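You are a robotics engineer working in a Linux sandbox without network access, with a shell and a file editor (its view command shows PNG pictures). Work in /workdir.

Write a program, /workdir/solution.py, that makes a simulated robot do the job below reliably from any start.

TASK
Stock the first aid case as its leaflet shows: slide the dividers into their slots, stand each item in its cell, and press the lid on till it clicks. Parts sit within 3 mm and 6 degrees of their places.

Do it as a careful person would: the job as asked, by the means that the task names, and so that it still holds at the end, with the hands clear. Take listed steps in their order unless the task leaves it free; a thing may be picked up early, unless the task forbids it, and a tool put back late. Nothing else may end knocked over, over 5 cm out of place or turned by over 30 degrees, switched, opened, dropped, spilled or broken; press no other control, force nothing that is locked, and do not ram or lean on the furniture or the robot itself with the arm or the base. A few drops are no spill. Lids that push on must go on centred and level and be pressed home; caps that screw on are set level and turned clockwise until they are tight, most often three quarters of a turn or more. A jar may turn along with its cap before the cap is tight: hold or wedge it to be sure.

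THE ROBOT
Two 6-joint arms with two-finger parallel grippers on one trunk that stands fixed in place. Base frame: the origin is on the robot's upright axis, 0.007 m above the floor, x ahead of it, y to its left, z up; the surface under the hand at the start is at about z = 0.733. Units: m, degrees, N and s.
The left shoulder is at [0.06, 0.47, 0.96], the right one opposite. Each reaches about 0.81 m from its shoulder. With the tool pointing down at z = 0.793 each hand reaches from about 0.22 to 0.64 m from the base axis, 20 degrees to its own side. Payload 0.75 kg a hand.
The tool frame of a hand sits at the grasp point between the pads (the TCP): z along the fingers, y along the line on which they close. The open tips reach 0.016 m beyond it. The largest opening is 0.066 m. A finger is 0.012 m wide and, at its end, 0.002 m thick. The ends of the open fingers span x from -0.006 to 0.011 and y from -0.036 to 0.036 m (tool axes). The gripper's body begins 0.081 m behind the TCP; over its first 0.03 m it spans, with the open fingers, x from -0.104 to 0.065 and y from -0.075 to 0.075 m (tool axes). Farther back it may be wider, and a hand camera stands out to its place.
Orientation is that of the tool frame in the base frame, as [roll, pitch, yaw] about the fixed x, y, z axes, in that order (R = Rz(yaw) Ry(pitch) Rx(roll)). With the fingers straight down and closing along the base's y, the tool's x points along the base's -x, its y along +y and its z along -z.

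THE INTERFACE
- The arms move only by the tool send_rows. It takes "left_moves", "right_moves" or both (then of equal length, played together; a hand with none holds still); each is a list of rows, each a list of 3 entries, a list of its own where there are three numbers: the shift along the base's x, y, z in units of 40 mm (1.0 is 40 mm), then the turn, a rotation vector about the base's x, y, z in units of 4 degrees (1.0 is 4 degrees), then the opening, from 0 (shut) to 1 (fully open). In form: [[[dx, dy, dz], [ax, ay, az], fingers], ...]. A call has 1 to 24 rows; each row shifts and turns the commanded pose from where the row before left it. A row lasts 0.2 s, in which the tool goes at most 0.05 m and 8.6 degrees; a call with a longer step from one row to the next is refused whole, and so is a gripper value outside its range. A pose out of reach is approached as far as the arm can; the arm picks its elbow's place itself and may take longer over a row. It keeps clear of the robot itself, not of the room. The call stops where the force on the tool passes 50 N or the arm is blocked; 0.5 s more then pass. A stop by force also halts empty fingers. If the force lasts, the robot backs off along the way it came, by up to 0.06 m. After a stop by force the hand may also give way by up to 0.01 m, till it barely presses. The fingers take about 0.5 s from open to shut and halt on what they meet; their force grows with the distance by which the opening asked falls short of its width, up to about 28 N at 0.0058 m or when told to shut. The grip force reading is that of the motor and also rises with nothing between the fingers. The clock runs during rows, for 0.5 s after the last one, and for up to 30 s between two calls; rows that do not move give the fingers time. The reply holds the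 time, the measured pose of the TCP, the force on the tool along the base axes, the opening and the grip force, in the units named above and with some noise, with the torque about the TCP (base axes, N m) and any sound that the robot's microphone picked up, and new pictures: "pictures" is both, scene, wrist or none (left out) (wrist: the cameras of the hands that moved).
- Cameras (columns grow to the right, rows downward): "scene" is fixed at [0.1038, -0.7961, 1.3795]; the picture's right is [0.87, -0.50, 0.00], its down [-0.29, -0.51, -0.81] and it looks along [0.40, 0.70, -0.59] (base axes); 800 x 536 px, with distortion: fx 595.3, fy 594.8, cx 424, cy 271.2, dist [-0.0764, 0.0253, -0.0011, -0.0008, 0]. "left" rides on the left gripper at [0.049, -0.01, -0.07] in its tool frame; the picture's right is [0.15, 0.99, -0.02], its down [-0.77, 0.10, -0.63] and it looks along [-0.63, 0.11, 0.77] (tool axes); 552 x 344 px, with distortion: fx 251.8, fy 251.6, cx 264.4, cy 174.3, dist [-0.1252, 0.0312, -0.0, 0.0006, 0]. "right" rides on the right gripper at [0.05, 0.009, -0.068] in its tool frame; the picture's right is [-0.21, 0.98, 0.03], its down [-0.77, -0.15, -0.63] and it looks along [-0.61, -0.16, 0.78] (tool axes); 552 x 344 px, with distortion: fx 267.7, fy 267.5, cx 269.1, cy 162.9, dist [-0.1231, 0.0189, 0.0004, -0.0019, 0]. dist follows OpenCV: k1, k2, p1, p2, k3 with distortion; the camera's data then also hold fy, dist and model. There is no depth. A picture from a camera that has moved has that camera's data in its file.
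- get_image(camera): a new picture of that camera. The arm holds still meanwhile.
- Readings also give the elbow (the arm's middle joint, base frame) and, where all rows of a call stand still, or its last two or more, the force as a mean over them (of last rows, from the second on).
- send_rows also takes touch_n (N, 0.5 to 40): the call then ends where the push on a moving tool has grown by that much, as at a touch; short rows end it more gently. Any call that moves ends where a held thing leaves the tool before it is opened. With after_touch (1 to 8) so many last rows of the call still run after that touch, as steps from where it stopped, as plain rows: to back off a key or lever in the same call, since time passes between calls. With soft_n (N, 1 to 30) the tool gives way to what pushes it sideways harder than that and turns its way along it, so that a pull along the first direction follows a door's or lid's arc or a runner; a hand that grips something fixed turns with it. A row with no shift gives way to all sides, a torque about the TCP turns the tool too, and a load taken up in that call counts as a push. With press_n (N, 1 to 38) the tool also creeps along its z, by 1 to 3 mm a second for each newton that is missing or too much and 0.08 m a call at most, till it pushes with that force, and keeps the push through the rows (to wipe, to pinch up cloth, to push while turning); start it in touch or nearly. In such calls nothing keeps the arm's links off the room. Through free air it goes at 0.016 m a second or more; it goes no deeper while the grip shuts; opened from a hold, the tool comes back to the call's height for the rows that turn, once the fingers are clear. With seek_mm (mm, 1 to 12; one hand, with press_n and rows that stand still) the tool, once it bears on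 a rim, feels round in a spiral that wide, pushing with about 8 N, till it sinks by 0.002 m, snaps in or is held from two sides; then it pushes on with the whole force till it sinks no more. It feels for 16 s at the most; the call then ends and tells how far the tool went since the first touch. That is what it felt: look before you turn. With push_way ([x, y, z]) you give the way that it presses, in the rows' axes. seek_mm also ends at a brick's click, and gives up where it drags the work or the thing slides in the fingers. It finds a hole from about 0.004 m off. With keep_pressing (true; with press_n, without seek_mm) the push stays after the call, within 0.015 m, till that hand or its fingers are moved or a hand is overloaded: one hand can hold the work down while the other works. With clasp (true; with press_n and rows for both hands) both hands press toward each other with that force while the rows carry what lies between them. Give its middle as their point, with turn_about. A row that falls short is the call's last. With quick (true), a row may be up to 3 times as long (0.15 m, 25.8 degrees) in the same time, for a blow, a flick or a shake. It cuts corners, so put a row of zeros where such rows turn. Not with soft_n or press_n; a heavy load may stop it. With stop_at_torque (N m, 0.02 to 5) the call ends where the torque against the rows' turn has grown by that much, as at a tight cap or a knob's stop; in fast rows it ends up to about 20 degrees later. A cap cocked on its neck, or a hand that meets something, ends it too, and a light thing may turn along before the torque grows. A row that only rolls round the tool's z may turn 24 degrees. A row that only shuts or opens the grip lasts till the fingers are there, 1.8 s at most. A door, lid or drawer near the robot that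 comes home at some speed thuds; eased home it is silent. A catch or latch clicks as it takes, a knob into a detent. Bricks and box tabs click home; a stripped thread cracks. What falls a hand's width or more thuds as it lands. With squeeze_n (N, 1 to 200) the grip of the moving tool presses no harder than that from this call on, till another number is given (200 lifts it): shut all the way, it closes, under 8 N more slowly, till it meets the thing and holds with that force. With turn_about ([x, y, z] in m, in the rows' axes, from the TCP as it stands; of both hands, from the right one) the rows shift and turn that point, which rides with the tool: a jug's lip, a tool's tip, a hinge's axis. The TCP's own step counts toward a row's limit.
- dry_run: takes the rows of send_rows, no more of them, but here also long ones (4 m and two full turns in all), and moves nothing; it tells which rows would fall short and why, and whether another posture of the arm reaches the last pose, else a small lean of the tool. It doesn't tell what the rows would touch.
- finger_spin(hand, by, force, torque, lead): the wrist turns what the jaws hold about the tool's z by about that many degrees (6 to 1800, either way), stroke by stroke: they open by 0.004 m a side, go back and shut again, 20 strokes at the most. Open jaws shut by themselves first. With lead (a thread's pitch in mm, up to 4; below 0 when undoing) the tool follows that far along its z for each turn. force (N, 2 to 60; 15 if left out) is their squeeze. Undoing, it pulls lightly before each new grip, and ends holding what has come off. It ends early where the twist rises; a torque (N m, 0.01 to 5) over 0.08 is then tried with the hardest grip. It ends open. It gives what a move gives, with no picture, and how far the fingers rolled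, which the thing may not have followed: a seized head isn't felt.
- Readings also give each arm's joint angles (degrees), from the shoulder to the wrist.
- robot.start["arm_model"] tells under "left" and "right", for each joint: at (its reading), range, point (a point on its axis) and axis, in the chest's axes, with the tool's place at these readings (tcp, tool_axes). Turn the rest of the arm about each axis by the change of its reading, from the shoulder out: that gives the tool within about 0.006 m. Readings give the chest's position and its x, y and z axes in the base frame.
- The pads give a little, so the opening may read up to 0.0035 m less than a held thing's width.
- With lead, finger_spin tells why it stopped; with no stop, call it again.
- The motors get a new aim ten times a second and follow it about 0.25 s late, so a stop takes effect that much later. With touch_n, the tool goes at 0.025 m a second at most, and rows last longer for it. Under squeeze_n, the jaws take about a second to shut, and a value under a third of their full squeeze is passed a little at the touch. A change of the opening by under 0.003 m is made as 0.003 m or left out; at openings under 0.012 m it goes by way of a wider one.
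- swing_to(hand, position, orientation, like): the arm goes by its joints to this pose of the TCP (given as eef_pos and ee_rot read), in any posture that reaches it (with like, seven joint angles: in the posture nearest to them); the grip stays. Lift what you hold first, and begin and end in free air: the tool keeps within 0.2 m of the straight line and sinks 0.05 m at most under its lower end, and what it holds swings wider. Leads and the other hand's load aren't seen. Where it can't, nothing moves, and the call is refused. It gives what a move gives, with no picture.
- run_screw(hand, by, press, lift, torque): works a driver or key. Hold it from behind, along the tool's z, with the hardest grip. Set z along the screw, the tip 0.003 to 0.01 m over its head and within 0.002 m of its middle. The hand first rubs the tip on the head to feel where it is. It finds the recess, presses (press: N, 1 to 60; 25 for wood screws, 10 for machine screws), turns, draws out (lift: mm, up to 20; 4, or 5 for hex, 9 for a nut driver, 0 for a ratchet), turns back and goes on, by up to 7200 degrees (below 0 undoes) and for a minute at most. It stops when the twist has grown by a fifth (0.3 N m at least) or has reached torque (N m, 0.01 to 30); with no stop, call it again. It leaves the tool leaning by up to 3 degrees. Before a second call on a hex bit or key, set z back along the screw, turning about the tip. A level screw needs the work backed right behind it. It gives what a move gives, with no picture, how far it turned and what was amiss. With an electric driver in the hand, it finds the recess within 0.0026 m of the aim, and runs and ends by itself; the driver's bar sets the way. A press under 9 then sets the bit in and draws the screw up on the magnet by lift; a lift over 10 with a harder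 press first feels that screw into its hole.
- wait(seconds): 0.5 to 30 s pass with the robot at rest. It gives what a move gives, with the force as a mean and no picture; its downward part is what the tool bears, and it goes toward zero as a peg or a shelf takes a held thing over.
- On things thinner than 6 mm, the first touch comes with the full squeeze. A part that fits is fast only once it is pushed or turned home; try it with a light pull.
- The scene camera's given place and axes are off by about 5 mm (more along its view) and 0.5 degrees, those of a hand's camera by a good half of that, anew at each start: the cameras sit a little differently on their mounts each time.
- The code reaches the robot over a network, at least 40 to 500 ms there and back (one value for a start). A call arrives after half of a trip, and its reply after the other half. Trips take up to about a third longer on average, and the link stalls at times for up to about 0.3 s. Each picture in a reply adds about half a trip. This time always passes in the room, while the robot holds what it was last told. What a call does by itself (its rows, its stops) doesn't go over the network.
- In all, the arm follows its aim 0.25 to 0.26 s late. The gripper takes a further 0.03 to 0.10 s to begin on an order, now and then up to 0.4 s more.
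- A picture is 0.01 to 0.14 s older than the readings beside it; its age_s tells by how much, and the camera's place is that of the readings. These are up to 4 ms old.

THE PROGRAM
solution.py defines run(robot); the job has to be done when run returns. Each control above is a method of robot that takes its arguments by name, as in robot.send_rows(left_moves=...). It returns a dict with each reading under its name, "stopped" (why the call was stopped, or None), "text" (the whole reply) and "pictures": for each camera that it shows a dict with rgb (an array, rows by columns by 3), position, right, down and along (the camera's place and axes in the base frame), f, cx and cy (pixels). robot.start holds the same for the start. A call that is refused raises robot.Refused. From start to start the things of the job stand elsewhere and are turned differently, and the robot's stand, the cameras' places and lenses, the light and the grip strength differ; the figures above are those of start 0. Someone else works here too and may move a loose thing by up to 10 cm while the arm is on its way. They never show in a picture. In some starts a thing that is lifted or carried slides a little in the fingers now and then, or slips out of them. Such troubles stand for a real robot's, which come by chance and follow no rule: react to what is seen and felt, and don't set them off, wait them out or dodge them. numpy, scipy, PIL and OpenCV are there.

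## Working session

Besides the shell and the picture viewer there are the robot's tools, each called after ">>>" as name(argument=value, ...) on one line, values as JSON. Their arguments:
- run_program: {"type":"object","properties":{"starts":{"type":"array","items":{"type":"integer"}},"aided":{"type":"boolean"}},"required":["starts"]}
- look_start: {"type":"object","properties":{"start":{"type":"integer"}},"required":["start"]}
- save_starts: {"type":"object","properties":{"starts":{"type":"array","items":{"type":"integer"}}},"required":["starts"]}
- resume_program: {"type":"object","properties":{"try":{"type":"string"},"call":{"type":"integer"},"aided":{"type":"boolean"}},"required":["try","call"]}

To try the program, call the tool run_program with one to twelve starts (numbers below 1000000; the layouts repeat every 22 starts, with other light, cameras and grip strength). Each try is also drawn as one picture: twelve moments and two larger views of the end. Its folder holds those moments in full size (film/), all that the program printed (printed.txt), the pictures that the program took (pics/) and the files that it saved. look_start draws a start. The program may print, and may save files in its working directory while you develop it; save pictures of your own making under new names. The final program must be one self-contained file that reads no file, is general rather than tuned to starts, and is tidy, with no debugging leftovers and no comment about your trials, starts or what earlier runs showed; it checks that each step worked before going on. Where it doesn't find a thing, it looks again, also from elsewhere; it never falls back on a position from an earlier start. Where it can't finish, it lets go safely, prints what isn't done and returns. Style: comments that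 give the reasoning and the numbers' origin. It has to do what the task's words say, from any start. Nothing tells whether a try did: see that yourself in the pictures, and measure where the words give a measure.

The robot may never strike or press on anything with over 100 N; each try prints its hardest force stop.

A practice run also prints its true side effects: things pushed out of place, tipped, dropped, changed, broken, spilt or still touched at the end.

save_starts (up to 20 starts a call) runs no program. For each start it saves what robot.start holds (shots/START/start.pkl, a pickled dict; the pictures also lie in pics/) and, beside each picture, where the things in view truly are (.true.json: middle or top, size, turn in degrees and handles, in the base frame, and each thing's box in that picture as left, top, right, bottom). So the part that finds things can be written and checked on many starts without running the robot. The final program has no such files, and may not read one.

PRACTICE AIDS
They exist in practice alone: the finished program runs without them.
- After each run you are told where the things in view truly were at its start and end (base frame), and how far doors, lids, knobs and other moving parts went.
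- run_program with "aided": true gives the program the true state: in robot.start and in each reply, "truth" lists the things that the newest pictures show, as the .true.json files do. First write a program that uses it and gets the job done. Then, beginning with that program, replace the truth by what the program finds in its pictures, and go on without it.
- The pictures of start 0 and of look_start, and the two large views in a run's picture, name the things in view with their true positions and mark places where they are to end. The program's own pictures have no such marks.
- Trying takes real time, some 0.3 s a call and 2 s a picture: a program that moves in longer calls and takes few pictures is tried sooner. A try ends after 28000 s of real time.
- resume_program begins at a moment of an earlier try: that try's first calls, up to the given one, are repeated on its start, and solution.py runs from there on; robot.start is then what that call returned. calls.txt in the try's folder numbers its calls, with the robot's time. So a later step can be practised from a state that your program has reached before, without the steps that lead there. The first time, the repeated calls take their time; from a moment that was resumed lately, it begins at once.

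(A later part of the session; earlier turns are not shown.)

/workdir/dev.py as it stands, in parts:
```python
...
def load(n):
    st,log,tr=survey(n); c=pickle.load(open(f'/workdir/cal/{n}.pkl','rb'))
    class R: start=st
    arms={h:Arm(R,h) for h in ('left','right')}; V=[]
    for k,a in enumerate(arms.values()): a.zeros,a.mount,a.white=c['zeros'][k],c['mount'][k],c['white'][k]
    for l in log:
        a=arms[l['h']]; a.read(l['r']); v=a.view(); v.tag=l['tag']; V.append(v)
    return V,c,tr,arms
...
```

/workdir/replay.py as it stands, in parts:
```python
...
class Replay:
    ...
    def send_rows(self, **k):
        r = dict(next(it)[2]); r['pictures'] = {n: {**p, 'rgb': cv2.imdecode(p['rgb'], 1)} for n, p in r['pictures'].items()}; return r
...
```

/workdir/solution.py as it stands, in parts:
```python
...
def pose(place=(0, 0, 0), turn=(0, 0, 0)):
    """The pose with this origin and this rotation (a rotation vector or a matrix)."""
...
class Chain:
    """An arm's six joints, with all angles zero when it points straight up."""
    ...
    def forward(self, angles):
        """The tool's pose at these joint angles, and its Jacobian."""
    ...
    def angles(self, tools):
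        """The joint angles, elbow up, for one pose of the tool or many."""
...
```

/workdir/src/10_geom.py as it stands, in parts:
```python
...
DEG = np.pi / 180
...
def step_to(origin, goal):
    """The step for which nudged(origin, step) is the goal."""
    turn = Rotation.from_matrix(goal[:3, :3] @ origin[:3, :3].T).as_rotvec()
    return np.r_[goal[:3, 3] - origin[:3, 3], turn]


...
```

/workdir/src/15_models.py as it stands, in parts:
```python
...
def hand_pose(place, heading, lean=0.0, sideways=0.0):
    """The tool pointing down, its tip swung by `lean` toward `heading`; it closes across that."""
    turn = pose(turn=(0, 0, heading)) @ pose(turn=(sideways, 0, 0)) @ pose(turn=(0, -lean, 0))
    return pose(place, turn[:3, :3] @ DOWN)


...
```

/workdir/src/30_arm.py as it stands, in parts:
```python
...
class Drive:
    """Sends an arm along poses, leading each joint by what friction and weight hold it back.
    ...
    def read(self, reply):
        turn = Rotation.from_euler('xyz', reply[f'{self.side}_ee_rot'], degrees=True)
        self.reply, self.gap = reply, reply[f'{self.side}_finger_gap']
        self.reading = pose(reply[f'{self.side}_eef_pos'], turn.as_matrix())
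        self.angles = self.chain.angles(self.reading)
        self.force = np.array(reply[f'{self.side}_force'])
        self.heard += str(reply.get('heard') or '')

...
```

```bash
cd /workdir && cat > tq.py <<'E'
"""tq.py FOLDER from to [side]: per call the joints, their error against the command, and the extra joint torques"""
import sys,pickle,numpy as np
import solution as S
def track(folder):
    st,R=pickle.load(open(f'/workdir/runs/{folder}/replies.pkl','rb'))
    ch={s:S.Chain(st,s) for s in('left','right')}
    P=lambda r,s:S.pose(r[s+'_eef_pos'],S.Rotation.from_euler('xyz',r[s+'_ee_rot'],degrees=True).as_matrix())
    C={s:P(st,s) for s in ch}; ok={s:True for s in ch}
    for i,(n,k,r) in enumerate(R,1):
        s='left' if 'left_moves' in k else 'right'; rows=k.get(s+'_moves',[])
        for d,w,_ in rows:
            C[s]=S.pose(C[s][:3,3]+np.array(d)*.04,S.Rotation.from_rotvec(np.array(w)*4*S.DEG).as_matrix()@C[s][:3,:3])
        T=P(r,s)
        if r['stopped'] or 'out of reach' in r['text']: C[s]=T; ok[s]=False
        a=ch[s].angles(T); J=ch[s].forward(a)[1]
        yield i,s,rows,r,a,ch[s].angles(C[s])-a,J.T@np.r_[r[s+'_force'],r[s+'_torque']],ok[s],J,T
if __name__=='__main__':
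  for i,s,rows,r,a,e,tau,ok,J,T in track(sys.argv[1]):
    if not int(sys.argv[2])<=i<=int(sys.argv[3]) or len(sys.argv)>4 and s[0]!=sys.argv[4]: continue
    print(i,s[0],len(rows),(np.sum([x[0] for x in rows],0)*40).round().astype(int),(a/S.DEG).round(1),'err',(e/S.DEG).round(1)[[0,1,2,4]],'tau',tau.round(1)[[0,1,2,4]],round(r[s+'_finger_gap']*1000,1),'STOP' if r['stopped'] else '')
E
python3 tq.py 025_start62 373 384 r; python3 tq.py 021_start2 377 382 r;  python3 tq.py 021_start21 348 353 r
```

```text
374 r 24 [ 282  242 -149] [ 22.2  51.7  47.8   6.8  70.3 -87.4] err [ 0.3 -0.6  2.2 -3.4] tau [ 0.2 -1.6 -1.  -0. ] 65.9 
375 r 2 [  1   0 -16] [ 22.2  52.9  48.7   6.8  68.2 -87.7] err [ 0.3 -0.8  2.7 -3.7] tau [ 0.  -2.1 -1.3 -0.1] 65.9 
376 r 5 [17 45  5] [ 25.7  63.1  29.7   5.9  76.9 -83.4] err [ 0.2 -2.1  4.3 -4.5] tau [0.2 0.9 2.6 2.4] 25.9 
377 r 5 [ -1  -2 -31] [ 25.7  63.5  34.1   6.3  72.1 -83.9] err [ 0.  -1.3  3.6 -4.3] tau [-0.2 -2.6 -1.8 -0.4] 25.9 
378 r 7 [-1 -2  1] [ 25.6  63.   34.9   6.   71.9 -84.1] err [ 0.1 -1.2  3.2 -3.9] tau [ 0.2 -2.1 -1.6 -0.4] 25.9 
379 r 6 [  0   0 -25] [ 25.6  64.2  37.1   6.1  68.3 -84.6] err [ 0.1 -0.9  2.9 -3.8] tau [ 0.6 -2.2 -1.3 -0. ] 25.9 
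380 r 1 [0 0 0] [ 25.6  64.6  36.6   6.1  68.7 -84.5] err [ 0.1 -1.2  3.3 -4.2] tau [0.1 0.6 3.4 3.1] 16.3 
381 r 1 [0 0 0] [ 25.6  64.6  36.6   6.1  68.7 -84.5] err [ 0.1 -1.2  3.3 -4.2] tau [0.1 0.3 3.4 3.2] 16.3 
382 r 6 [ 3  1 64] [ 25.6  64.5  33.2   5.9  74.6 -83.7] err [ 0.1 -5.4  3.  -4.2] tau [-0.4  7.   0.3 -3.5] 16.3 
383 r 1 [0 0 0] [ 25.6  64.5  33.2   5.9  74.6 -83.7] err [ 0.1 -5.4  3.  -4.2] tau [-0.5  7.2  0.2 -3.8] 16.3 
384 r 18 [-237  235   94] [ 25.6  64.4  30.5   5.1  76.2 -82.9] err [0. 0. 0. 0.] tau [0.1 2.2 1.3 0.2] 16.3 STOP
377 r 4 [  3  -1 -15] [  14.3   71.2   30.5   51.3   58.9 -123.5] err [-0.1 -1.2  3.7 -3.3] tau [ 0.2 -1.8 -0.7  0.5] 26.1 
378 r 6 [-2 -1 -5] [  14.2   71.    31.8   51.8   58.6 -123.9] err [-0.  -1.   3.2 -3. ] tau [ 0.6 -1.7 -0.4  0.8] 26.1 
379 r 6 [  3   1 -21] [  14.2   73.2   31.6   52.7   57.  -126. ] err [-0.  -0.8  2.6 -3. ] tau [ 1.5 -0.8  1.4  2.3] 26.1 
380 r 1 [0 0 0] [  14.1   73.5   31.1   53.    57.2 -126.1] err [ 0.1 -1.1  3.2 -3.1] tau [ 2.4 -0.4  2.4  3.2] 18.9 
381 r 6 [-1  2 61] [  14.1   71.    30.2   50.5   60.4 -122.2] err [ 0.3 -4.1  3.7 -3.4] tau [-1.2  5.3  1.5 -1.8] 18.9 
382 r 24 [-260  219   56] [ 64.3  44.3  61.2 -41.9  44.2  21.3] err [ 0.4  0.   0.9 -0.6] tau [ 0.1 -0.8 -0.7 -0.1] 18.9 
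348 r 4 [-19   7  15] [24.3 62.9 35.6 31.7 74.2 93.6] err [-0.2 -0.5 -1.4  0.8] tau [-2.  -0.6 -4.4 -4.4] 26.0 
349 r 5 [ -1  -2 -55] [24.3 65.3 37.4 32.4 70.7 91.1] err [-0.3  1.2 -0.8  0.5] tau [-0.5 -2.7 -1.5  0. ] 26.0 
350 r 6 [  0   0 -25] [24.3 66.8 39.5 33.5 67.6 88.8] err [-0.4  1.7 -1.9  1.2] tau [-0.4 -2.2 -1.4 -0.2] 26.0 
351 r 1 [0 0 0] [24.3 66.9 39.5 33.5 67.6 88.7] err [-0.4  1.6 -1.9  1.2] tau [ 0.3 -1.3 -0.1  0.7] 15.3 
352 r 6 [ 4  1 63] [24.3 64.7 36.7 32.2 72.4 91.9] err [-0.4 -1.2 -1.4  0.6] tau [-0.7  3.5  0.7 -1.4] 15.3 
353 r 24 [-69  55 101] [39.  56.8 26.4  8.  85.8 28.6] err [ 0.5 -2.3  1.5 -1.1] tau [-1.1 -0.3 -4.  -4.5] 15.3 
```

```bash
cd /workdir && cat build.sh && cat src/10_geom.py | sed -n 1,110p && grep -n "38[01]" runs/025_start62/calls.txt | head -4 | cut -c1-150
```

```text
#!/bin/sh
# build.sh dev | final
cd /workdir
if [ "$1" = final ]; then cat src/*.py | grep -v '#DEV$' > solution.py; else cat src/*.py tail_dev.py $2 > solution.py; fi
python3 -m py_compile solution.py && wc -l solution.py
import collections
import contextlib
import copy
import functools
import itertools

import cv2
import numpy as np
from scipy import linalg, ndimage, optimize
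from scipy.sparse import csgraph
from scipy.spatial import ConvexHull
from scipy.spatial.transform import Rotation

MM = 0.001
DEG = np.pi / 180
UP = np.array([0.0, 0.0, 1.0])
OPEN = 66 * MM


class Stuck(Exception):
    """The job can't be finished."""


class Mishap(Stuck):
    """A step went wrong, but may be tried again."""


# ----------------------------------------------------------------------------
# Poses (4 x 4 matrices) and solids
# ----------------------------------------------------------------------------

def pose(place=(0, 0, 0), turn=(0, 0, 0)):
    """The pose with this origin and this rotation (a rotation vector or a matrix)."""
    out = np.eye(4)
    turn = np.asarray(turn, float)
    out[:3, :3] = turn if turn.ndim == 2 else cv2.Rodrigues(turn)[0]
    out[:3, 3] = place
    return out


def upright(x, y, z, yaw=0.0):
    return pose((x, y, z), (0, 0, yaw))


def inverse(frame):
    return pose(-frame[:3, :3].T @ frame[:3, 3], frame[:3, :3].T)


def carry(frame, points):
    """Points given in a frame, in the coordinates that the frame is given in."""
    return np.asarray(points, float) @ frame[:3, :3].T + frame[:3, 3]


def yaw_of(frame):
    return np.arctan2(frame[1, 0] - frame[0, 1], frame[0, 0] + frame[1, 1])


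def tilt_of(frame):
    return np.arccos(np.clip(frame[2, 2], -1, 1))


def wrap(angle, period=2 * np.pi):
    return (angle + period / 2) % period - period / 2


def nudged(frame, step):
    """The frame shifted by step[:3] and turned about its own origin by step[3:]."""
    return pose(frame[:3, 3] + step[:3], pose(turn=step[3:])[:3, :3] @ frame[:3, :3])


def step_to(origin, goal):
    """The step for which nudged(origin, step) is the goal."""
    turn = Rotation.from_matrix(goal[:3, :3] @ origin[:3, :3].T).as_rotvec()
    return np.r_[goal[:3, 3] - origin[:3, 3], turn]


def raised(frame, by):
    return pose((0, 0, by)) @ frame


def unit(vectors):
    return vectors / np.maximum(np.linalg.norm(vectors, axis=-1, keepdims=True), 1e-12)


def spread(shift, turn):
    return np.repeat([shift, turn], 3)


class Estimate:
    """Unknown numbers and how well they are known (a Kalman filter)."""

    def __init__(self, mean, deviations):
        self.mean, self.covariance = np.array(mean, float), np.diag(np.square(deviations))

    def loosen(self, part, deviations):
        self.covariance[part, part] += np.diag(np.square(deviations))

    def surprise(self, terms, miss, noise):
        """By how many standard deviations a measurement misses what was expected."""
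        return np.sqrt(miss @ np.linalg.solve(terms @ self.covariance @ terms.T + noise, miss))

    def update(self, terms, miss, noise):
        gain = np.linalg.solve(terms @ self.covariance @ terms.T + noise, terms @ self.covariance).T
        self.mean += gain @ miss
        kept = np.eye(len(self.mean)) - gain @ terms
        self.covariance = kept @ self.covariance @ kept.T + gain @ noise @ gain.T


class Solid:
    """A convex piece of one colour: the hull of the corners (given in mm)."""
380:380 1061.3 s send_rows
381:381 1062.5 s send_rows
```

```bash
cd /workdir && cat > exp1.py <<'E'

def note(*a): pass
def run(robot):
    np.set_printoptions(precision=1,suppress=True,linewidth=200)
    st=robot.start
    if 'arm_model' not in st:
        import pickle
        st0=pickle.load(open('/workdir/runs/025_start62/replies.pkl','rb'))[0]; st['arm_model']=st0['arm_model']
    R=Drive(robot,'right'); L=Drive(robot,'left')
    def rows(a,b,n,g):
        s=step_to(a,b)/n
        return [[(s[:3]/.04).tolist(),(s[3:]/(4*DEG)).tolist(),g]]*n
    def lines(r): return [l[:260] for l in r['text'].split('\n') if not l.startswith(('left_','right_','t:','chest','left joints','right joints'))]
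    # body
    for y in (0.25,0.1,-0.05):
        a=hand_pose((0.36,y,0.95),-90*DEG); b=hand_pose((0.36,y,0.79),-90*DEG); c=hand_pose((0.14,y,0.79),-90*DEG)
        print('front',y,lines(robot.dry_run(left_moves=rows(L.reading,a,1,0)+rows(a,b,1,0)+rows(b,c,22,0))))
        a=hand_pose((0.1,y-.1,1.0),-90*DEG); b=hand_pose((0.1,y-.1,0.78),-90*DEG)
        print('top',y,lines(robot.dry_run(left_moves=rows(L.reading,a,1,0)+rows(a,b,22,0))))
    cmd=R.angles.copy(); C=R.chain.forward(cmd)[0]
    for k in range(16):
        cmd[1]-=1*DEG
        D=R.chain.forward(cmd)[0]
        r=robot.send_rows(right_moves=rows(C,D,2,0)+rows(C,C,2,0)); C=D; R.read(r)
        J=R.chain.forward(R.angles)[1]
        print(k+1,R.angles/DEG,'F',R.force,'tau',J.T@np.r_[R.force,r['right_torque']],lines(r))
        if r['stopped']: break
E
cat src/10_geom.py src/15_models.py src/20_vision.py src/30_arm.py exp1.py > solution.py && python3 -m py_compile solution.py
```

```text
(no output)
```

>>> resume_program(try="025_start62", call=381)

```text
start 62: the program ran to its end; ended at 1076 s after 12 calls; force stops 1, the hardest at 50 N; side effects: aid lid is still touched; picture: runs/026_start62/film.png
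truly, at the start (base frame, m): first aid case middle [0.498, 0.106, 0.767], turned -62.0 degrees; case divider middle [0.379, -0.151, 0.775], turned 102.0 degrees; case divider middle [0.403, -0.209, 0.775], turned 129.0 degrees; case divider middle [0.427, -0.291, 0.775], turned 111.0 degrees; case divider middle [0.444, -0.333, 0.775], turned 117.0 degrees; case divider middle [0.452, -0.155, 0.775], turned 119.0 degrees; case divider middle [0.459, -0.232, 0.775], turned 103.0 degrees; case divider middle [0.463, -0.258, 0.775], turned 98.0 degrees; case divider middle [0.524, -0.339, 0.775], turned 111.0 degrees; eye wash bottle middle [0.292, 0.314, 0.787], turned -23.0 degrees; burn gel jar middle [0.342, 0.498, 0.781], turned -1.0 degrees; bandage strip box middle [0.462, 0.318, 0.786], turned 46.0 degrees; gauze pad box middle [0.416, 0.51, 0.782], turned -106.0 degrees; elastic bandage middle [0.296, 0.469, 0.78]; exam glove box middle [0.441, 0.404, 0.784], turned 110.0 degrees; iodine bottle middle [0.347, 0.422, 0.788], turned -82.0 degrees
truly, at the end (base frame, m): first aid case middle [0.358, 0.04, 0.767], turned -69.0 degrees; case divider middle [0.299, 0.098, 0.777], turned 110.0 degrees; case divider middle [0.373, 0.099, 0.777], turned -69.0 degrees; case divider middle [0.408, 0.006, 0.777], turned 111.0 degrees; case divider middle [0.351, -0.043, 0.777], turned 111.0 degrees; case divider middle [0.325, 0.028, 0.777], turned 111.0 degrees; case divider middle [0.391, 0.052, 0.777], turned 111.0 degrees; eye wash bottle middle [0.289, 0.12, 0.789], turned -48.0 degrees; burn gel jar middle [0.308, 0.073, 0.783], turned -53.0 degrees; bandage strip box middle [0.321, 0.038, 0.788], turned -70.0 degrees; gauze pad box middle [0.339, -0.009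, 0.784], turned 111.0 degrees; elastic bandage middle [0.36, -0.067, 0.782]; exam glove box middle [0.359, 0.135, 0.786], turned 111.0 degrees; iodine bottle middle [0.381, 0.075, 0.79], turned -78.0 degrees; cotton ball jar middle [0.399, 0.029, 0.783], turned 124.0 degrees; cold spray can middle [0.416, -0.018, 0.791], turned -175.0 degrees
front 0.25 ["left hand would fall short: row 15, 16, 17, 18, 19, 20, 21, 22, 23, 24 (row 15: the arm would meet the robot's body; short by 0.006 m and 0.0 degrees; no clear posture reaches the last pose from here)"]
top 0.25 ["left hand would fall short: row 17, 18, 19, 20, 21, 22, 23 (row 17: the arm would meet the robot's body; short by 0.009 m and 0.0 degrees; no clear posture reaches the last pose from here)"]
front 0.1 ["left hand would fall short: row 15, 16, 17, 18, 19, 20, 21, 22, 23, 24 (row 15: the arm would meet the robot's body; short by 0.006 m and 0.0 degrees; no clear posture reaches the last pose from here)"]
top 0.1 ["left hand would fall short: row 17, 18, 19, 20, 21, 22, 23 (row 17: the arm would meet the robot's body; short by 0.009 m and 0.0 degrees; no clear posture reaches the last pose from here)"]
front -0.05 ['left hand would fall short: row 1, 2, 15, 16, 17, 18, 19, 20, 21, 22, 23, 24 (row 1: the arm is stretched; short by 0.035 m and 6.0 degrees; no clear posture reaches the last pose from here)']
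top -0.05 ['left hand would fall short: row 1, 2, 3, 4, 5, 6, 7, 8, 9, 10, 11, 12, 13, 14, 15, 16, 17, 18, 19, 20, 21, 22, 23 (row 1: the arm is stretched; short by 0.079 m and 10.0 degrees; no clear posture reaches the last pose from here)']
1 [ 25.6  64.4  36.9   6.1  68.5 -84.3] F [-6.4 -3.2 -2.3] tau [ 0.1  1.9  2.2 -0.2  1.1 -0.1] []
2 [ 25.6  64.5  36.8   6.2  68.7 -84.5] F [ 7.1  4.1 -6.1] tau [ 0.2  2.4 -0.4 -0.1 -1.7 -0. ] []
3 [ 25.5  64.3  37.    6.2  68.6 -84.3] F [21.4  9.6 -8.8] tau [-0.8  2.5 -3.  -0.3 -4.2 -0. ] []
4 [ 25.5  64.3  37.    6.3  68.6 -84.4] F [ 19.5   9.7 -13.2] tau [-0.3  5.2 -1.3 -0.3 -3.9  0. ] []
5 [ 25.5  64.3  37.1   6.3  68.6 -84.4] F [ 40.2  19.7 -14.7] tau [-0.6  3.7 -6.3 -0.1 -8.  -0. ] []
6 [ 25.5  64.4  36.9   6.3  68.7 -84.5] F [ 2.2  0.6 -1.4] tau [-0.3  0.5 -0.2 -0.3 -0.5 -0. ] ['stops so far: 1, the hardest at 50 N', 'stopped in row 4 (right hand): the force on the tool passed its limit at 50 N (the readings are from after the stop); the commanded pose is now the measured one']
```

```bash
cd /workdir && cat > exp1.py <<'E'

def note(*a): pass
def run(robot):
    np.set_printoptions(precision=1,suppress=True,linewidth=200)
    st=robot.start
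    if 'arm_model' not in st:
        import pickle
        st0=pickle.load(open('/workdir/runs/025_start62/replies.pkl','rb'))[0]; st['arm_model']=st0['arm_model']
    R=Drive(robot,'right'); f=open('exp.txt','w')
    def rows(a,b,n,g):
        s=step_to(a,b)/n
        return [[(s[:3]/.04).tolist(),(s[3:]/(4*DEG)).tolist(),g]]*n
    cmd=R.angles.copy(); C=R.chain.forward(cmd)[0]
    def go(d,g,n=2,tag=''):
        nonlocal C,cmd
        cmd=cmd+np.array(d)*DEG; D=R.chain.forward(cmd)[0]
        r=robot.send_rows(right_moves=rows(C,D,n,g)+rows(C,C,3,g)); C=D; R.read(r)
        T,J=R.chain.forward(R.angles); F=np.array(r.get('right_mean force',R.force))
        tau=J.T@np.r_[F,np.cross(-R.chain.lengths[2]*T[:3,2],F)]
        print(tag,(R.angles/DEG)[[1,2,4]],'err',((cmd-R.angles)/DEG)[[1,2,4]],'F',F,'tau',tau[1:3],'z %.0f'%(T[2,3]*1e3),'STOP' if r['stopped'] else '',file=f)
        if r['stopped']: cmd=R.angles.copy(); C=R.chain.forward(cmd)[0]
        return not r['stopped']
    go([0]*6,.5,tag='open')
    for k in range(6): go([0,-.75,0,0,0,0],.5,tag='A')
    for k in range(3): go([0,1.5,0,0,0,0],.5,tag='back')
    go([0]*6,0,tag='shut')
    for k in range(10):
        if not go([0,-1,-.7,0,.5,0],0,tag='B'): break
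E
cat src/10_geom.py src/15_models.py src/20_vision.py src/30_arm.py exp1.py > solution.py && python3 -m py_compile solution.py
```

```text
(no output)
```

>>> resume_program(try="025_start62", call=381)

```text
start 62: the program ran to its end; ended at 1093 s after 15 calls; force stops 0; side effects: the hand isn't clear of aid lid; picture: runs/027_start62/film.png
truly, at the start (base frame, m): first aid case middle [0.498, 0.106, 0.767], turned -62.0 degrees; case divider middle [0.379, -0.151, 0.775], turned 102.0 degrees; case divider middle [0.403, -0.209, 0.775], turned 129.0 degrees; case divider middle [0.427, -0.291, 0.775], turned 111.0 degrees; case divider middle [0.444, -0.333, 0.775], turned 117.0 degrees; case divider middle [0.452, -0.155, 0.775], turned 119.0 degrees; case divider middle [0.459, -0.232, 0.775], turned 103.0 degrees; case divider middle [0.463, -0.258, 0.775], turned 98.0 degrees; case divider middle [0.524, -0.339, 0.775], turned 111.0 degrees; eye wash bottle middle [0.292, 0.314, 0.787], turned -23.0 degrees; burn gel jar middle [0.342, 0.498, 0.781], turned -1.0 degrees; bandage strip box middle [0.462, 0.318, 0.786], turned 46.0 degrees; gauze pad box middle [0.416, 0.51, 0.782], turned -106.0 degrees; elastic bandage middle [0.296, 0.469, 0.78]; exam glove box middle [0.441, 0.404, 0.784], turned 110.0 degrees; iodine bottle middle [0.347, 0.422, 0.788], turned -82.0 degrees
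truly, at the end (base frame, m): first aid case middle [0.358, 0.04, 0.767], turned -69.0 degrees; case divider middle [0.299, 0.098, 0.777], turned 110.0 degrees; case divider middle [0.373, 0.099, 0.777], turned -69.0 degrees; case divider middle [0.408, 0.006, 0.777], turned 111.0 degrees; case divider middle [0.351, -0.043, 0.777], turned 111.0 degrees; case divider middle [0.325, 0.028, 0.777], turned 111.0 degrees; case divider middle [0.391, 0.052, 0.777], turned 111.0 degrees; eye wash bottle middle [0.289, 0.12, 0.789], turned -48.0 degrees; burn gel jar middle [0.308, 0.073, 0.783], turned -53.0 degrees; bandage strip box middle [0.321, 0.038, 0.788], turned -70.0 degrees; gauze pad box middle [0.339, -0.009, 0.784], turned 111.0 degrees; elastic bandage middle [0.36, -0.067, 0.782]; exam glove box middle [0.359, 0.135, 0.786], turned 111.0 degrees; iodine bottle middle [0.381, 0.075, 0.79], turned -78.0 degrees; cotton ball jar middle [0.399, 0.029, 0.783], turned 124.0 degrees; cold spray can middle [0.416, -0.018, 0.791], turned -175.0 degrees
```

```bash
cd /workdir && cat runs/027_start62/exp.txt
```

```text
open [64.6 36.7 68.6] err [-0.1 -0.   0.1] F [0.5 0.6 3.1] tau [-1.7 -0.9] z 836 
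A [64.6 36.9 68.5] err [-0.8 -0.2  0.2] F [10.2  4.8  0.4] tau [ 0.6 -0.8] z 835 
A [64.6 36.9 68.7] err [-1.5 -0.2 -0.1] F [-3.2 -1.2 -4. ] tau [2.1 1.4] z 836 
A [64.3 36.5 68.8] err [-2.   0.2 -0.1] F [21.7 10.4 -2.8] tau [ 3.4 -0.5] z 841 
A [63.8 36.4 69. ] err [-2.3  0.3 -0.3] F [ 3.6  1.9 -5.6] tau [3.5 1.4] z 846 
A [62.8 36.7 68.7] err [-2.   0.1  0. ] F [13.6  7.  -3.7] tau [3.5 0.4] z 856 
A [62.  36.6 68.6] err [-2.   0.1  0.1] F [18.6  8.6 -2.7] tau [ 3.6 -0.1] z 865 
back [61.9 36.8 68.5] err [-0.4 -0.1  0.1] F [-8.4 -3.9 -0.6] tau [-0.6  0.6] z 865 
back [63.  36.9 68.5] err [-0.  -0.2  0.2] F [-5.8 -2.6  2.6] tau [-2.  -0.4] z 852 
back [64.1 37.3 68.1] err [ 0.4 -0.6  0.6] F [1.6 1.1 3.7] tau [-2.  -1.2] z 838 
shut [64.3 37.1 68.3] err [ 0.2 -0.4  0.3] F [-12.   -5.3   2.1] tau [-2.1  0.2] z 837 
B [64.5 36.7 68.9] err [-1.  -0.7  0.3] F [-3.7 -1.7 -4.5] tau [2.3 1.6] z 838 
B [64.5 36.6 69.3] err [-1.9 -1.3  0.4] F [-0.3 -0.1 -9.7] tau [5.5 2.9] z 838 
B [64.5 35.7 69.9] err [-3.  -1.   0.3] F [ 10.8   5.3 -11.8] tau [7.7 2.8] z 843 
B [62.9 33.5 70.9] err [-2.3  0.5 -0.2] F [11.8  5.7 -7.3] tau [5.6 1.7] z 873 STOP
```

```bash
cd /workdir && tail -3 runs/027_start62/calls.txt; sed -i "s/'STOP' if r\['stopped'\] else ''/r['stopped'] or '','gap %.1f'%(R.gap*1e3)/; s/    go(\[0\]\*6,.5,tag='open')//; /tag='A'/d; /tag='back'/d; s/range(10)/range(14)/" exp1.py && cat src/10_geom.py src/15_models.py src/20_vision.py src/30_arm.py exp1.py > solution.py && python3 -m py_compile solution.py; ls runs/027_start62/film | tail -2; python3 mont.py /tmp/m.png 2 1 runs/027_start62/film/$(ls runs/027_start62/film | tail -1) runs/025_start62/film/09_1368s.png runs/025_start62/d392_223_tray.jpg runs/025_start62/d395_231_tray.jpg 2>&1 | tail -3
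```

```text
394 1088.7 s send_rows
395 1090.6 s send_rows
396 1093.1 s send_rows
10_1093s.png
11_1093s.png
```

View /tmp/m.png

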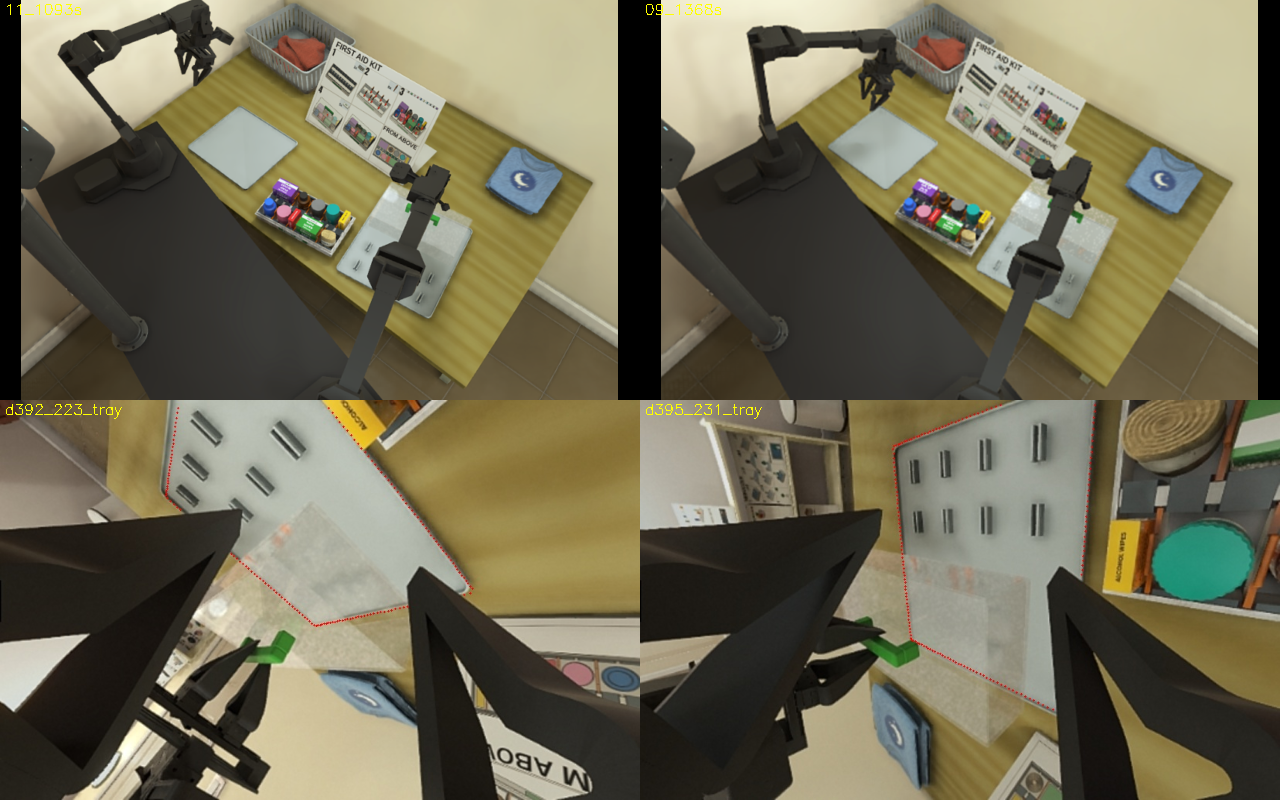

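>>> resume_program(try="025_start62", call=381)

```text
start 62: the program ran to its end; ended at 1074 s after 6 calls; force stops 1, the hardest at 50 N; side effects: aid lid is still touched; picture: runs/028_start62/film.png
truly, at the start (base frame, m): first aid case middle [0.498, 0.106, 0.767], turned -62.0 degrees; case divider middle [0.379, -0.151, 0.775], turned 102.0 degrees; case divider middle [0.403, -0.209, 0.775], turned 129.0 degrees; case divider middle [0.427, -0.291, 0.775], turned 111.0 degrees; case divider middle [0.444, -0.333, 0.775], turned 117.0 degrees; case divider middle [0.452, -0.155, 0.775], turned 119.0 degrees; case divider middle [0.459, -0.232, 0.775], turned 103.0 degrees; case divider middle [0.463, -0.258, 0.775], turned 98.0 degrees; case divider middle [0.524, -0.339, 0.775], turned 111.0 degrees; eye wash bottle middle [0.292, 0.314, 0.787], turned -23.0 degrees; burn gel jar middle [0.342, 0.498, 0.781], turned -1.0 degrees; bandage strip box middle [0.462, 0.318, 0.786], turned 46.0 degrees; gauze pad box middle [0.416, 0.51, 0.782], turned -106.0 degrees; elastic bandage middle [0.296, 0.469, 0.78]; exam glove box middle [0.441, 0.404, 0.784], turned 110.0 degrees; iodine bottle middle [0.347, 0.422, 0.788], turned -82.0 degrees
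truly, at the end (base frame, m): first aid case middle [0.358, 0.04, 0.767], turned -69.0 degrees; case divider middle [0.299, 0.098, 0.777], turned 110.0 degrees; case divider middle [0.373, 0.099, 0.777], turned -69.0 degrees; case divider middle [0.408, 0.006, 0.777], turned 111.0 degrees; case divider middle [0.351, -0.043, 0.777], turned 111.0 degrees; case divider middle [0.325, 0.028, 0.777], turned 111.0 degrees; case divider middle [0.391, 0.052, 0.777], turned 111.0 degrees; eye wash bottle middle [0.289, 0.12, 0.789], turned -48.0 degrees; burn gel jar middle [0.308, 0.073, 0.783], turned -53.0 degrees; bandage strip box middle [0.321, 0.038, 0.788], turned -70.0 degrees; gauze pad box middle [0.339, -0.009, 0.784], turned 111.0 degrees; elastic bandage middle [0.36, -0.067, 0.782]; exam glove box middle [0.359, 0.135, 0.786], turned 111.0 degrees; iodine bottle middle [0.381, 0.075, 0.79], turned -78.0 degrees; cotton ball jar middle [0.399, 0.029, 0.783], turned 124.0 degrees; cold spray can middle [0.416, -0.018, 0.791], turned -175.0 degrees
```

```bash
cd /workdir && cut -c1-150 runs/028_start62/exp.txt
```

```text
shut [64.5 36.7 68.7] err [0. 0. 0.] F [-15.   -7.1   2.6] tau [-2.7  0.2] z 837  gap 16.3
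B [64.5 36.8 68.9] err [-0.9 -0.7  0.3] F [-8.9 -3.8 -4.8] tau [2. 2.] z 838  gap 16.3
B [64.6 35.9 69.7] err [-2.  -0.6  0. ] F [-5.  -2.6 -8.7] tau [4.5 2.9] z 841  gap 16.3
B [64.6 34.9 70.3] err [-3.  -0.3 -0.2] F [12.1  6.  -9.8] tau [6.7 2.2] z 847  gap 16.3
B [64.6 34.1 70.7] err [-4.1 -0.2  0. ] F [ 24.9  11.7 -12.7] tau [9.6 2.5] z 850  gap 16.3
B [64.4 34.  70.6] err [-4.9 -0.8  0.6] F [ 29.9  14.4 -16.6] tau [12.4  3.5] z 853 stopped in row 5 (right hand): the force on the tool passed its li
```

```bash
cd /workdir && python3 - <<'E'
s=open('exp1.py').read()
s=s[:s.index("    for k in range(14)")]+"""    go([0,-3,-1,0,0,0],0,tag='pull')
    for k in range(3): go([0,0,-4,0,4,0],0,n=3,tag='lift')
    for k in range(9):
        if not go([0,-3.5-(cmd-R.angles)[1]/DEG,0,0,5,0],0,n=3,tag='tuck'): break
"""
open('exp1.py','w').write(s)
E
cat src/10_geom.py src/15_models.py src/20_vision.py src/30_arm.py exp1.py > solution.py && python3 -m py_compile solution.py
cat > fr.py <<'E'
import glob,numpy as np,sys
sys.path.insert(0,'runs/025_start62')
from tq import *
for f in sorted(glob.glob('runs/02[0-5]*/replies.pkl')):
    d=f.split('/')[1]; prev={}; up={'left':[],'right':[]}; dn={'left':[],'right':[]}
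    for i,s,rows,r,a,e,tau,ok,J,T in track(d):
        F=np.array(r[s+'_force']); t=(J.T@np.r_[F,np.cross(-.25*T[:3,2],F)])[1]; lev=-(J.T@np.r_[S.UP,np.cross(-.15*T[:3,2],S.UP)])[1]
        if s in prev and len(rows)<9 and lev>.4:
            da=(a-prev[s])[1]/S.DEG
            if da<-1: up[s].append(t/lev)
            if da>1: dn[s].append(t/lev)
        prev[s]=a
    print(d,*['%s up %.1f dn %.1f'%(s[0],np.median(up[s] or [0]),np.median(dn[s] or [0])) for s in up])
E
python3 fr.py 2>&1 | tail -30
```

```text
020_start0 l up 6.9 dn -4.4 r up 5.5 dn -3.6
021_start1 l up 5.7 dn -3.5 r up 6.3 dn -3.8
021_start12 l up 7.6 dn -3.9 r up -1.6 dn -3.1
021_start13 l up 4.5 dn -3.9 r up 6.6 dn -3.5
021_start2 l up 6.5 dn -3.4 r up 6.2 dn -3.7
021_start21 l up 7.0 dn -3.2 r up 6.9 dn -3.8
021_start9 l up 6.8 dn -3.4 r up 6.8 dn -3.5
022_start1 l up 6.9 dn -3.0 r up 6.6 dn -4.0
022_start12 l up 1.5 dn -2.9 r up 6.3 dn -3.8
022_start60 l up 6.7 dn -3.3 r up 6.7 dn -3.9
022_start61 l up 6.7 dn -3.3 r up 6.6 dn -4.0
022_start62 l up 6.2 dn -2.5 r up 7.4 dn -3.8
022_start63 l up 6.8 dn -3.3 r up 7.0 dn -3.8
022_start64 l up 7.1 dn -3.3 r up 6.6 dn -4.1
022_start69 l up 6.9 dn -3.2 r up 6.7 dn -3.7
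023_start64 l up 0.0 dn 0.0 r up 0.0 dn 0.0
024_start1 l up 6.8 dn -3.4 r up 6.6 dn -3.3
024_start70 l up 6.9 dn -3.3 r up 6.6 dn -3.6
025_start12 l up 5.3 dn -4.1 r up 6.4 dn -3.8
025_start62 l up 6.6 dn -3.3 r up 6.9 dn -3.8
025_start71 l up 6.9 dn -3.3 r up 6.8 dn -3.9
025_start72 l up 6.3 dn -4.2 r up 0.0 dn -4.1
```

>>> resume_program(try="025_start62", call=381)

```text
start 62: the program ran to its end; ended at 1093 s after 14 calls; force stops 0; side effects: aid lid is still touched; picture: runs/029_start62/film.png
truly, at the start (base frame, m): first aid case middle [0.498, 0.106, 0.767], turned -62.0 degrees; case divider middle [0.379, -0.151, 0.775], turned 102.0 degrees; case divider middle [0.403, -0.209, 0.775], turned 129.0 degrees; case divider middle [0.427, -0.291, 0.775], turned 111.0 degrees; case divider middle [0.444, -0.333, 0.775], turned 117.0 degrees; case divider middle [0.452, -0.155, 0.775], turned 119.0 degrees; case divider middle [0.459, -0.232, 0.775], turned 103.0 degrees; case divider middle [0.463, -0.258, 0.775], turned 98.0 degrees; case divider middle [0.524, -0.339, 0.775], turned 111.0 degrees; eye wash bottle middle [0.292, 0.314, 0.787], turned -23.0 degrees; burn gel jar middle [0.342, 0.498, 0.781], turned -1.0 degrees; bandage strip box middle [0.462, 0.318, 0.786], turned 46.0 degrees; gauze pad box middle [0.416, 0.51, 0.782], turned -106.0 degrees; elastic bandage middle [0.296, 0.469, 0.78]; exam glove box middle [0.441, 0.404, 0.784], turned 110.0 degrees; iodine bottle middle [0.347, 0.422, 0.788], turned -82.0 degrees
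truly, at the end (base frame, m): first aid case middle [0.358, 0.04, 0.767], turned -69.0 degrees; case divider middle [0.299, 0.098, 0.777], turned 110.0 degrees; case divider middle [0.373, 0.099, 0.777], turned -69.0 degrees; case divider middle [0.408, 0.006, 0.777], turned 111.0 degrees; case divider middle [0.351, -0.043, 0.777], turned 111.0 degrees; case divider middle [0.325, 0.028, 0.777], turned 111.0 degrees; case divider middle [0.391, 0.052, 0.777], turned 111.0 degrees; eye wash bottle middle [0.289, 0.12, 0.789], turned -48.0 degrees; burn gel jar middle [0.308, 0.073, 0.783], turned -53.0 degrees; bandage strip box middle [0.321, 0.038, 0.788], turned -70.0 degrees; gauze pad box middle [0.339, -0.009, 0.784], turned 111.0 degrees; elastic bandage middle [0.36, -0.067, 0.782]; exam glove box middle [0.359, 0.135, 0.786], turned 111.0 degrees; iodine bottle middle [0.381, 0.075, 0.79], turned -78.0 degrees; cotton ball jar middle [0.399, 0.029, 0.783], turned 124.0 degrees; cold spray can middle [0.416, -0.018, 0.791], turned -175.0 degrees
```

```bash
cd /workdir && cut -c1-150 runs/029_start62/exp.txt
```

```text
shut [64.5 36.7 68.7] err [0. 0. 0.] F [-15.   -7.1   2.6] tau [-2.7  0.2] z 837  gap 16.3
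pull [64.5 36.7 68.5] err [-2.9 -1.   0.2] F [  8.6   4.5 -11.7] tau [7.4 2.9] z 838  gap 16.3
lift [64.5 32.3 72.6] err [-2.9 -0.6  0.1] F [  5.3   2.2 -11.2] tau [7.  3.1] z 861  gap 16.3
lift [64.5 28.7 76.4] err [-3.  -1.   0.3] F [  5.9   3.3 -11.4] tau [7.4 3.3] z 879  gap 16.3
lift [64.4 22.8 81.2] err [-2.9  0.9 -0.6] F [ 6.6  3.1 -6.7] tau [4.9 2.1] z 912  gap 16.3
tuck [64.4 24.1 85.2] err [-3.4 -0.4  0.5] F [32.4 15.5 -6.9] tau [9.  2.4] z 903  gap 16.3
tuck [64.  24.1 90.6] err [-3.1 -0.4  0.1] F [14.8  7.1 -9.7] tau [7.9 3.1] z 906  gap 16.3
tuck [63.4 23.8 95.6] err [-2.9 -0.1  0.1] F [16.5  7.8 -8.2] tau [7.5 2.7] z 913  gap 16.3
tuck [ 63.2  22.8 101.2] err [-3.2  0.9 -0.5] F [ 8.8  4.7 -8.8] tau [6.6 2.9] z 922  gap 16.3
tuck [ 63.   22.4 106. ] err [-3.4  1.3 -0.3] F [18.8  9.2 -6.8] tau [7.3 2.5] z 928  gap 16.3
tuck [ 62.6  22.1 111.2] err [-3.1  1.6 -0.5] F [ 2.1  1.2 -9.3] tau [5.7 2.8] z 937  gap 16.3
tuck [ 62.7  21.8 116.5] err [-3.6  1.9 -0.8] F [14.1  6.8 -7.6] tau [7.  2.7] z 944  gap 16.3
tuck [ 62.2  22.3 121.1] err [-3.   1.4 -0.4] F [24.6 11.7 -3.9] tau [6.9 1.9] z 952  gap 16.3
tuck [ 60.9  23.9 125. ] err [-2.2 -0.2  0.6] F [16.8  7.9 -6.1] tau [6.7 2.3] z 964  gap 16.3
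```

```bash
cd /workdir && cat ed.py && cat tail_dev.py && sed -n 110,225p src/10_geom.py
```

```text
def sub(path, old, new):
    s = open(path).read(); assert s.count(old) == 1, (path, old[:50], s.count(old)); open(path, 'w').write(s.replace(old, new))
def between(path, a, b, new):
    s = open(path).read(); i = s.index(a); j = s.index(b, i + 1) if b else len(s); open(path, 'w').write(s[:i] + new + s[j:])


# ---- development only ----
import os, pickle, time, traceback
np.set_printoptions(precision=1, suppress=True, linewidth=220)
class Dev:
    calls = 0; shots = 0; log = None; truth = {}; t = 0; pics = 0; fits = []
def note(*a):
    Dev.log = Dev.log or open('log.txt', 'w')
    print('%3d' % Dev.calls, *a, file=Dev.log, flush=True)
def brief(F):
    return '(%.1f %.1f %.1f y%.1f t%.1f)' % (*F[:3, 3] / MM, yaw_of(F) / DEG, tilt_of(F) / DEG)
def mmdeg(step):
    return step / spread(MM, DEG)
def overlay(view, things, others=()):
    im = cv2.resize(view.raw[..., ::-1].copy(), None, fx=1.5, fy=1.5, interpolation=cv2.INTER_CUBIC)
    for t in things:
        o = Outline(view, t, [x for x in [*things, *others] if x is not t])
        for u in (o.pixels if o.count else []): cv2.circle(im, tuple(np.round((u + .5) * 1.5 - .5).astype(int).tolist()), 1, (0, 255, 0) if t.colour in ('orange', 'red', 'pink') else (0, 0, 255), -1)
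    return im
def show(tag, fit, save=True):
    note('   fit', tag, brief(fit.thing.frame), 's%.2f c%.2f n%d' % (fit.support, fit.colouring, fit.count))
    for v in fit.views:
        if not hasattr(v, 'png'): v.png = cv2.imencode('.png', v.raw)[1]
    Dev.fits.append(dict(call=Dev.calls, tag=tag, name=fit.thing.name, frame=fit.thing.frame, guess=fit.guess, support=fit.support, others=[(t.name, t.frame) for t in fit.others], truth=Dev.truth,
        views=[dict(png=v.png, side=v.arm.side, white=v.arm.white, mount=v.arm.mount, tool=v.tool, gap=v.gap, focal=v.focal, centre=v.centre, distortion=v.distortion) for v in fit.views]))
    if save:
        for v in fit.views[-2:]:
            Dev.shots += 1; cv2.imwrite('d%03d_%03d_%s.jpg' % (Dev.calls, Dev.shots, tag.split()[0]), overlay(v, [fit.thing], fit.others))
def show_all(views, things):
    for v in views:
        Dev.shots += 1; cv2.imwrite('d%03d_%03d_all.jpg' % (Dev.calls, Dev.shots), overlay(v, things))
class Saver(pickle.Pickler):
    def persistent_id(self, o):
        if isinstance(o, Tap): return 'robot'
        if isinstance(o, type) and globals().get(o.__name__) is o: return o.__name__
        return SHARED.get(id(o))
SHARED = {id(getattr(p, k) if k else p): (i, k) for i, p in enumerate([CASE, DIVIDER, LID, *ITEMS, ITEMS[6].squeezed]) for k in ('', 'solids', 'grips', 'widths', 'drawbacks')}
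SAME = lambda part: part
def checkpoint(job):
    note('CHECKPOINT', len(job.empty_seats), 'cpu %.0f' % time.process_time())
    Saver(open('state%d.pkl' % Dev.calls, 'wb')).dump(job)
    if len(job.empty_seats) <= STOP_AT: raise Stuck('stop')
STOP_AT = int(open('/workdir/stop_at.txt').read())
def restore(job, robot):
    if robot.start['t'] < .5: return job
    import glob
    for folder, call in (l.split() for l in open('/workdir/resume.txt')):
        class Loader(pickle.Unpickler):
            def persistent_load(self, k):
                if k == 'robot': return robot
                if isinstance(k, str): return globals()[k]
                p = [CASE, DIVIDER, LID, *ITEMS, ITEMS[6].squeezed][k[0]]
                return getattr(p, k[1]) if k[1] else p
        old = Loader(open(f'/workdir/runs/{folder}/state{call}.pkl', 'rb')).load()
        if all(np.linalg.norm(a.reading[:3, 3] - b.reading[:3, 3]) < .004 for a, b in zip(old.arms, job.arms)):
            Dev.calls = int(call); note('restored', folder, call); return old
    raise RuntimeError('no state')
def truth_report():
    T = Dev.truth; c = [t for t in T if t['name'] == 'first aid case']
    if not c: return
    F = upright(*c[0]['centre'][:2], c[0]['foot_top_z'][0], c[0]['yaw'] * DEG); s = ''
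    for t in T:
        p = carry(inverse(F), t['centre']) / MM
        if t is not c[0] and abs(p[0]) < 135 and abs(p[1]) < 75: s += ' %s%s/%s' % (t['name'][:3], p.round().astype(int), t.get('tilt'))
    note('   truth', brief(F), s)
def compare(thing, seen):
    T = Dev.truth; c = [t for t in T if t['name'] == 'first aid case']
    mine = carry(inverse(seen), thing.middle) / MM; rel = inverse(seen) @ thing.frame
    if not c: return
    F = upright(*c[0]['centre'][:2], c[0]['foot_top_z'][0], c[0]['yaw'] * DEG)
    if abs(wrap(yaw_of(F) - yaw_of(seen))) > 2: F = F @ upright(0, 0, 0, np.pi)
    t = min((t for t in T if t is not c[0]), key=lambda t: np.linalg.norm(carry(inverse(F), t['centre']) / MM - mine), default=None)
    if t: note('   truth', t['name'], carry(inverse(F), t['centre']) / MM, 'tilt', t.get('tilt'), 'yaw %.0f' % wrap(t.get('yaw', 0) - yaw_of(F) / DEG, 180), 'mine', mine, 'tilt %.1f yaw %.1f' % (tilt_of(rel) / DEG, wrap(yaw_of(rel) / DEG, 180)))
class Tap:
    def __init__(self, robot):
        self.robot, self.start, self.Refused, self.replies = robot, robot.start, robot.Refused, []
    def __getattr__(self, name):
        def call(**k):
            r = getattr(self.robot, name)(**k); Dev.calls += 1
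            c = dict(r); c['pictures'] = {n: {**p, 'rgb': cv2.imencode('.png', np.asarray(p['rgb']))[1]} for n, p in (r.get('pictures') or {}).items()}
            self.replies.append((name, k, c))
            if r.get('stopped'): note('STOPPED', r['stopped'])
            extra = [l for l in r.get('text', '').split('\n') if not l.startswith(('t:', 'left', 'right', 'chest', 'truth', 'stops so far', 'stopped in'))]
            if extra: note('TEXT', ' / '.join(extra)[:300])
            if 'truth' in r and r['truth']: Dev.truth = r['truth']
            return r
        return call
plain_run = run
def run(robot):
    tap = Tap(robot)
    try:
        plain_run(tap)
    except Exception:
        note(traceback.format_exc()); print(traceback.format_exc()[-600:])
    if type(robot).__name__ != 'Replay':
        pickle.dump((robot.start, tap.replies), open('replies.pkl', 'wb')); pickle.dump(Dev.fits, open('fits.pkl', 'wb'))
    print('calls', Dev.calls, 'cpu %.0f' % time.process_time())
    """A convex piece of one colour: the hull of the corners (given in mm)."""

    def __init__(self, colour, corners):
        self.colour = colour
        self.corners = np.asarray(corners, float) * MM
        self.middle = (self.corners.min(0) + self.corners.max(0)) / 2
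        self.radius = np.linalg.norm(self.corners - self.middle, axis=1).max()
        hull = ConvexHull(self.corners)
        self.planes = np.unique(hull.equations.round(7), axis=0)
        ends, faces = [], []
        for i, (triangle, neighbours) in enumerate(zip(hull.simplices, hull.neighbors)):
            for k, j in enumerate(neighbours):
                if i < j and hull.equations[i, :3] @ hull.equations[j, :3] < 0.9999:
                    ends.append(self.corners[np.delete(triangle, k)])
                    faces.append(hull.equations[[i, j]])
        self.edge_ends, self.edge_faces = np.array(ends), np.array(faces)

    def depth(self, eye, rays):
        """How far each unit ray goes till it meets the solid (inf where it misses)."""
        out = np.full(len(rays), np.inf)
        to_middle = self.middle - eye
        near = np.flatnonzero(to_middle @ to_middle - (rays @ to_middle) ** 2 < self.radius ** 2)
        if len(near):
            slope = rays[near] @ self.planes[:, :3].T + 1e-12
            reach = -(self.planes[:, :3] @ eye + self.planes[:, 3]) / slope
            enter = np.where(slope < 0, reach, 0).max(1)
            leave = np.where(slope > 0, reach, np.inf).min(1)
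            out[near] = np.where(enter < leave, enter, np.inf)
        return out

    def distance(self, points):
        """A lower bound of each point's distance from the solid; below zero inside it."""
        return (points @ self.planes[:, :3].T + self.planes[:, 3]).max(1)


@functools.lru_cache(maxsize=None)
def skin_of(solids, spacing):
    """Points on the solids' surfaces, about so far apart."""
    points = [solid.corners for solid in solids]
    for solid in solids:
        for triangle in solid.corners[ConvexHull(solid.corners).simplices]:
            steps = int(3 * np.ptp(triangle, axis=0).max() / spacing) + 1
            a, b = np.triu_indices(steps + 1)
            points.append(np.c_[a, b - a, steps - b] @ triangle / steps)
    points = np.concatenate(points)
    return points[np.unique(np.round(points / spacing), axis=0, return_index=True)[1]]


def block(colour, xs, ys, zs):
    return Solid(colour, list(itertools.product(xs, ys, zs)))


def drum(colour, *rings):
    """A round solid about z through the rings (diameter, height)."""
    angles = np.arange(32) * np.pi / 16
    return Solid(colour, [(d / 2 * np.cos(a), d / 2 * np.sin(a), z) for d, z in rings for a in angles])


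def span(size):
    return -size / 2, size / 2


class Thing:
    """Solids that move as one, and where they are believed to be."""

    def __init__(self, name, solids, frame=None):
        self.name, self.solids, self.frame = name, tuple(solids), frame
        self.corners = np.concatenate([solid.corners for solid in solids])
        self.edge_ends = np.concatenate([solid.edge_ends for solid in solids])
        self.edge_faces = np.concatenate([solid.edge_faces for solid in solids])
        self.size = np.ptp(self.corners, axis=0)
        self.colour = solids[0].colour
        self.sign = self        # the shape by which it is spotted from above

    def at(self, frame):
        twin = copy.copy(self)
        twin.frame = frame
        return twin

    @property
    def place(self):
        return self.frame[:3, 3]

    @property
    def middle(self):
        return carry(self.frame, self.corners.min(0) + self.size / 2)

    @property
    def inner_points(self):
        """Points spread through the parts that have the thing's main colour."""
        points = self.corners.min(0) + self.size * np.random.default_rng(0).random((1500, 3))
        inside = [solid.distance(points) < 0 for solid in self.solids if solid.colour == self.colour]
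        return carry(self.frame, points[np.any(inside, 0)])

    def outline(self, eye):
        """The ends of the edges that can show from the eye: silhouettes and creases."""
        normals = self.edge_faces[..., :3]
        facing = normals @ carry(inverse(self.frame), eye) + self.edge_faces[..., 3] > 0
        sharp = np.sum(normals[:, 0] * normals[:, 1], 1) < 0.6
        return carry(self.frame, self.edge_ends[(facing[:, 0] != facing[:, 1]) | (facing[:, 0] & sharp)])

    def distance(self, points):
        local = carry(inverse(self.frame), points)
        return np.min([solid.distance(local) for solid in self.solids], axis=0)


def cast(things, eye, rays):
    """How far each ray goes till it meets one of the things, and the colour there ('' for none)."""
    depths, colours = np.full(len(rays), np.inf), np.full(len(rays), '', 'U8')
    for thing in things:
        local_eye, local_rays = carry(inverse(thing.frame), eye), rays @ thing.frame[:3, :3]
        for solid in thing.solids:
            depth = solid.depth(local_eye, local_rays)
            nearer = depth < depths
            depths[nearer], colours[nearer] = depth[nearer], solid.colour
    return depths, colours
```

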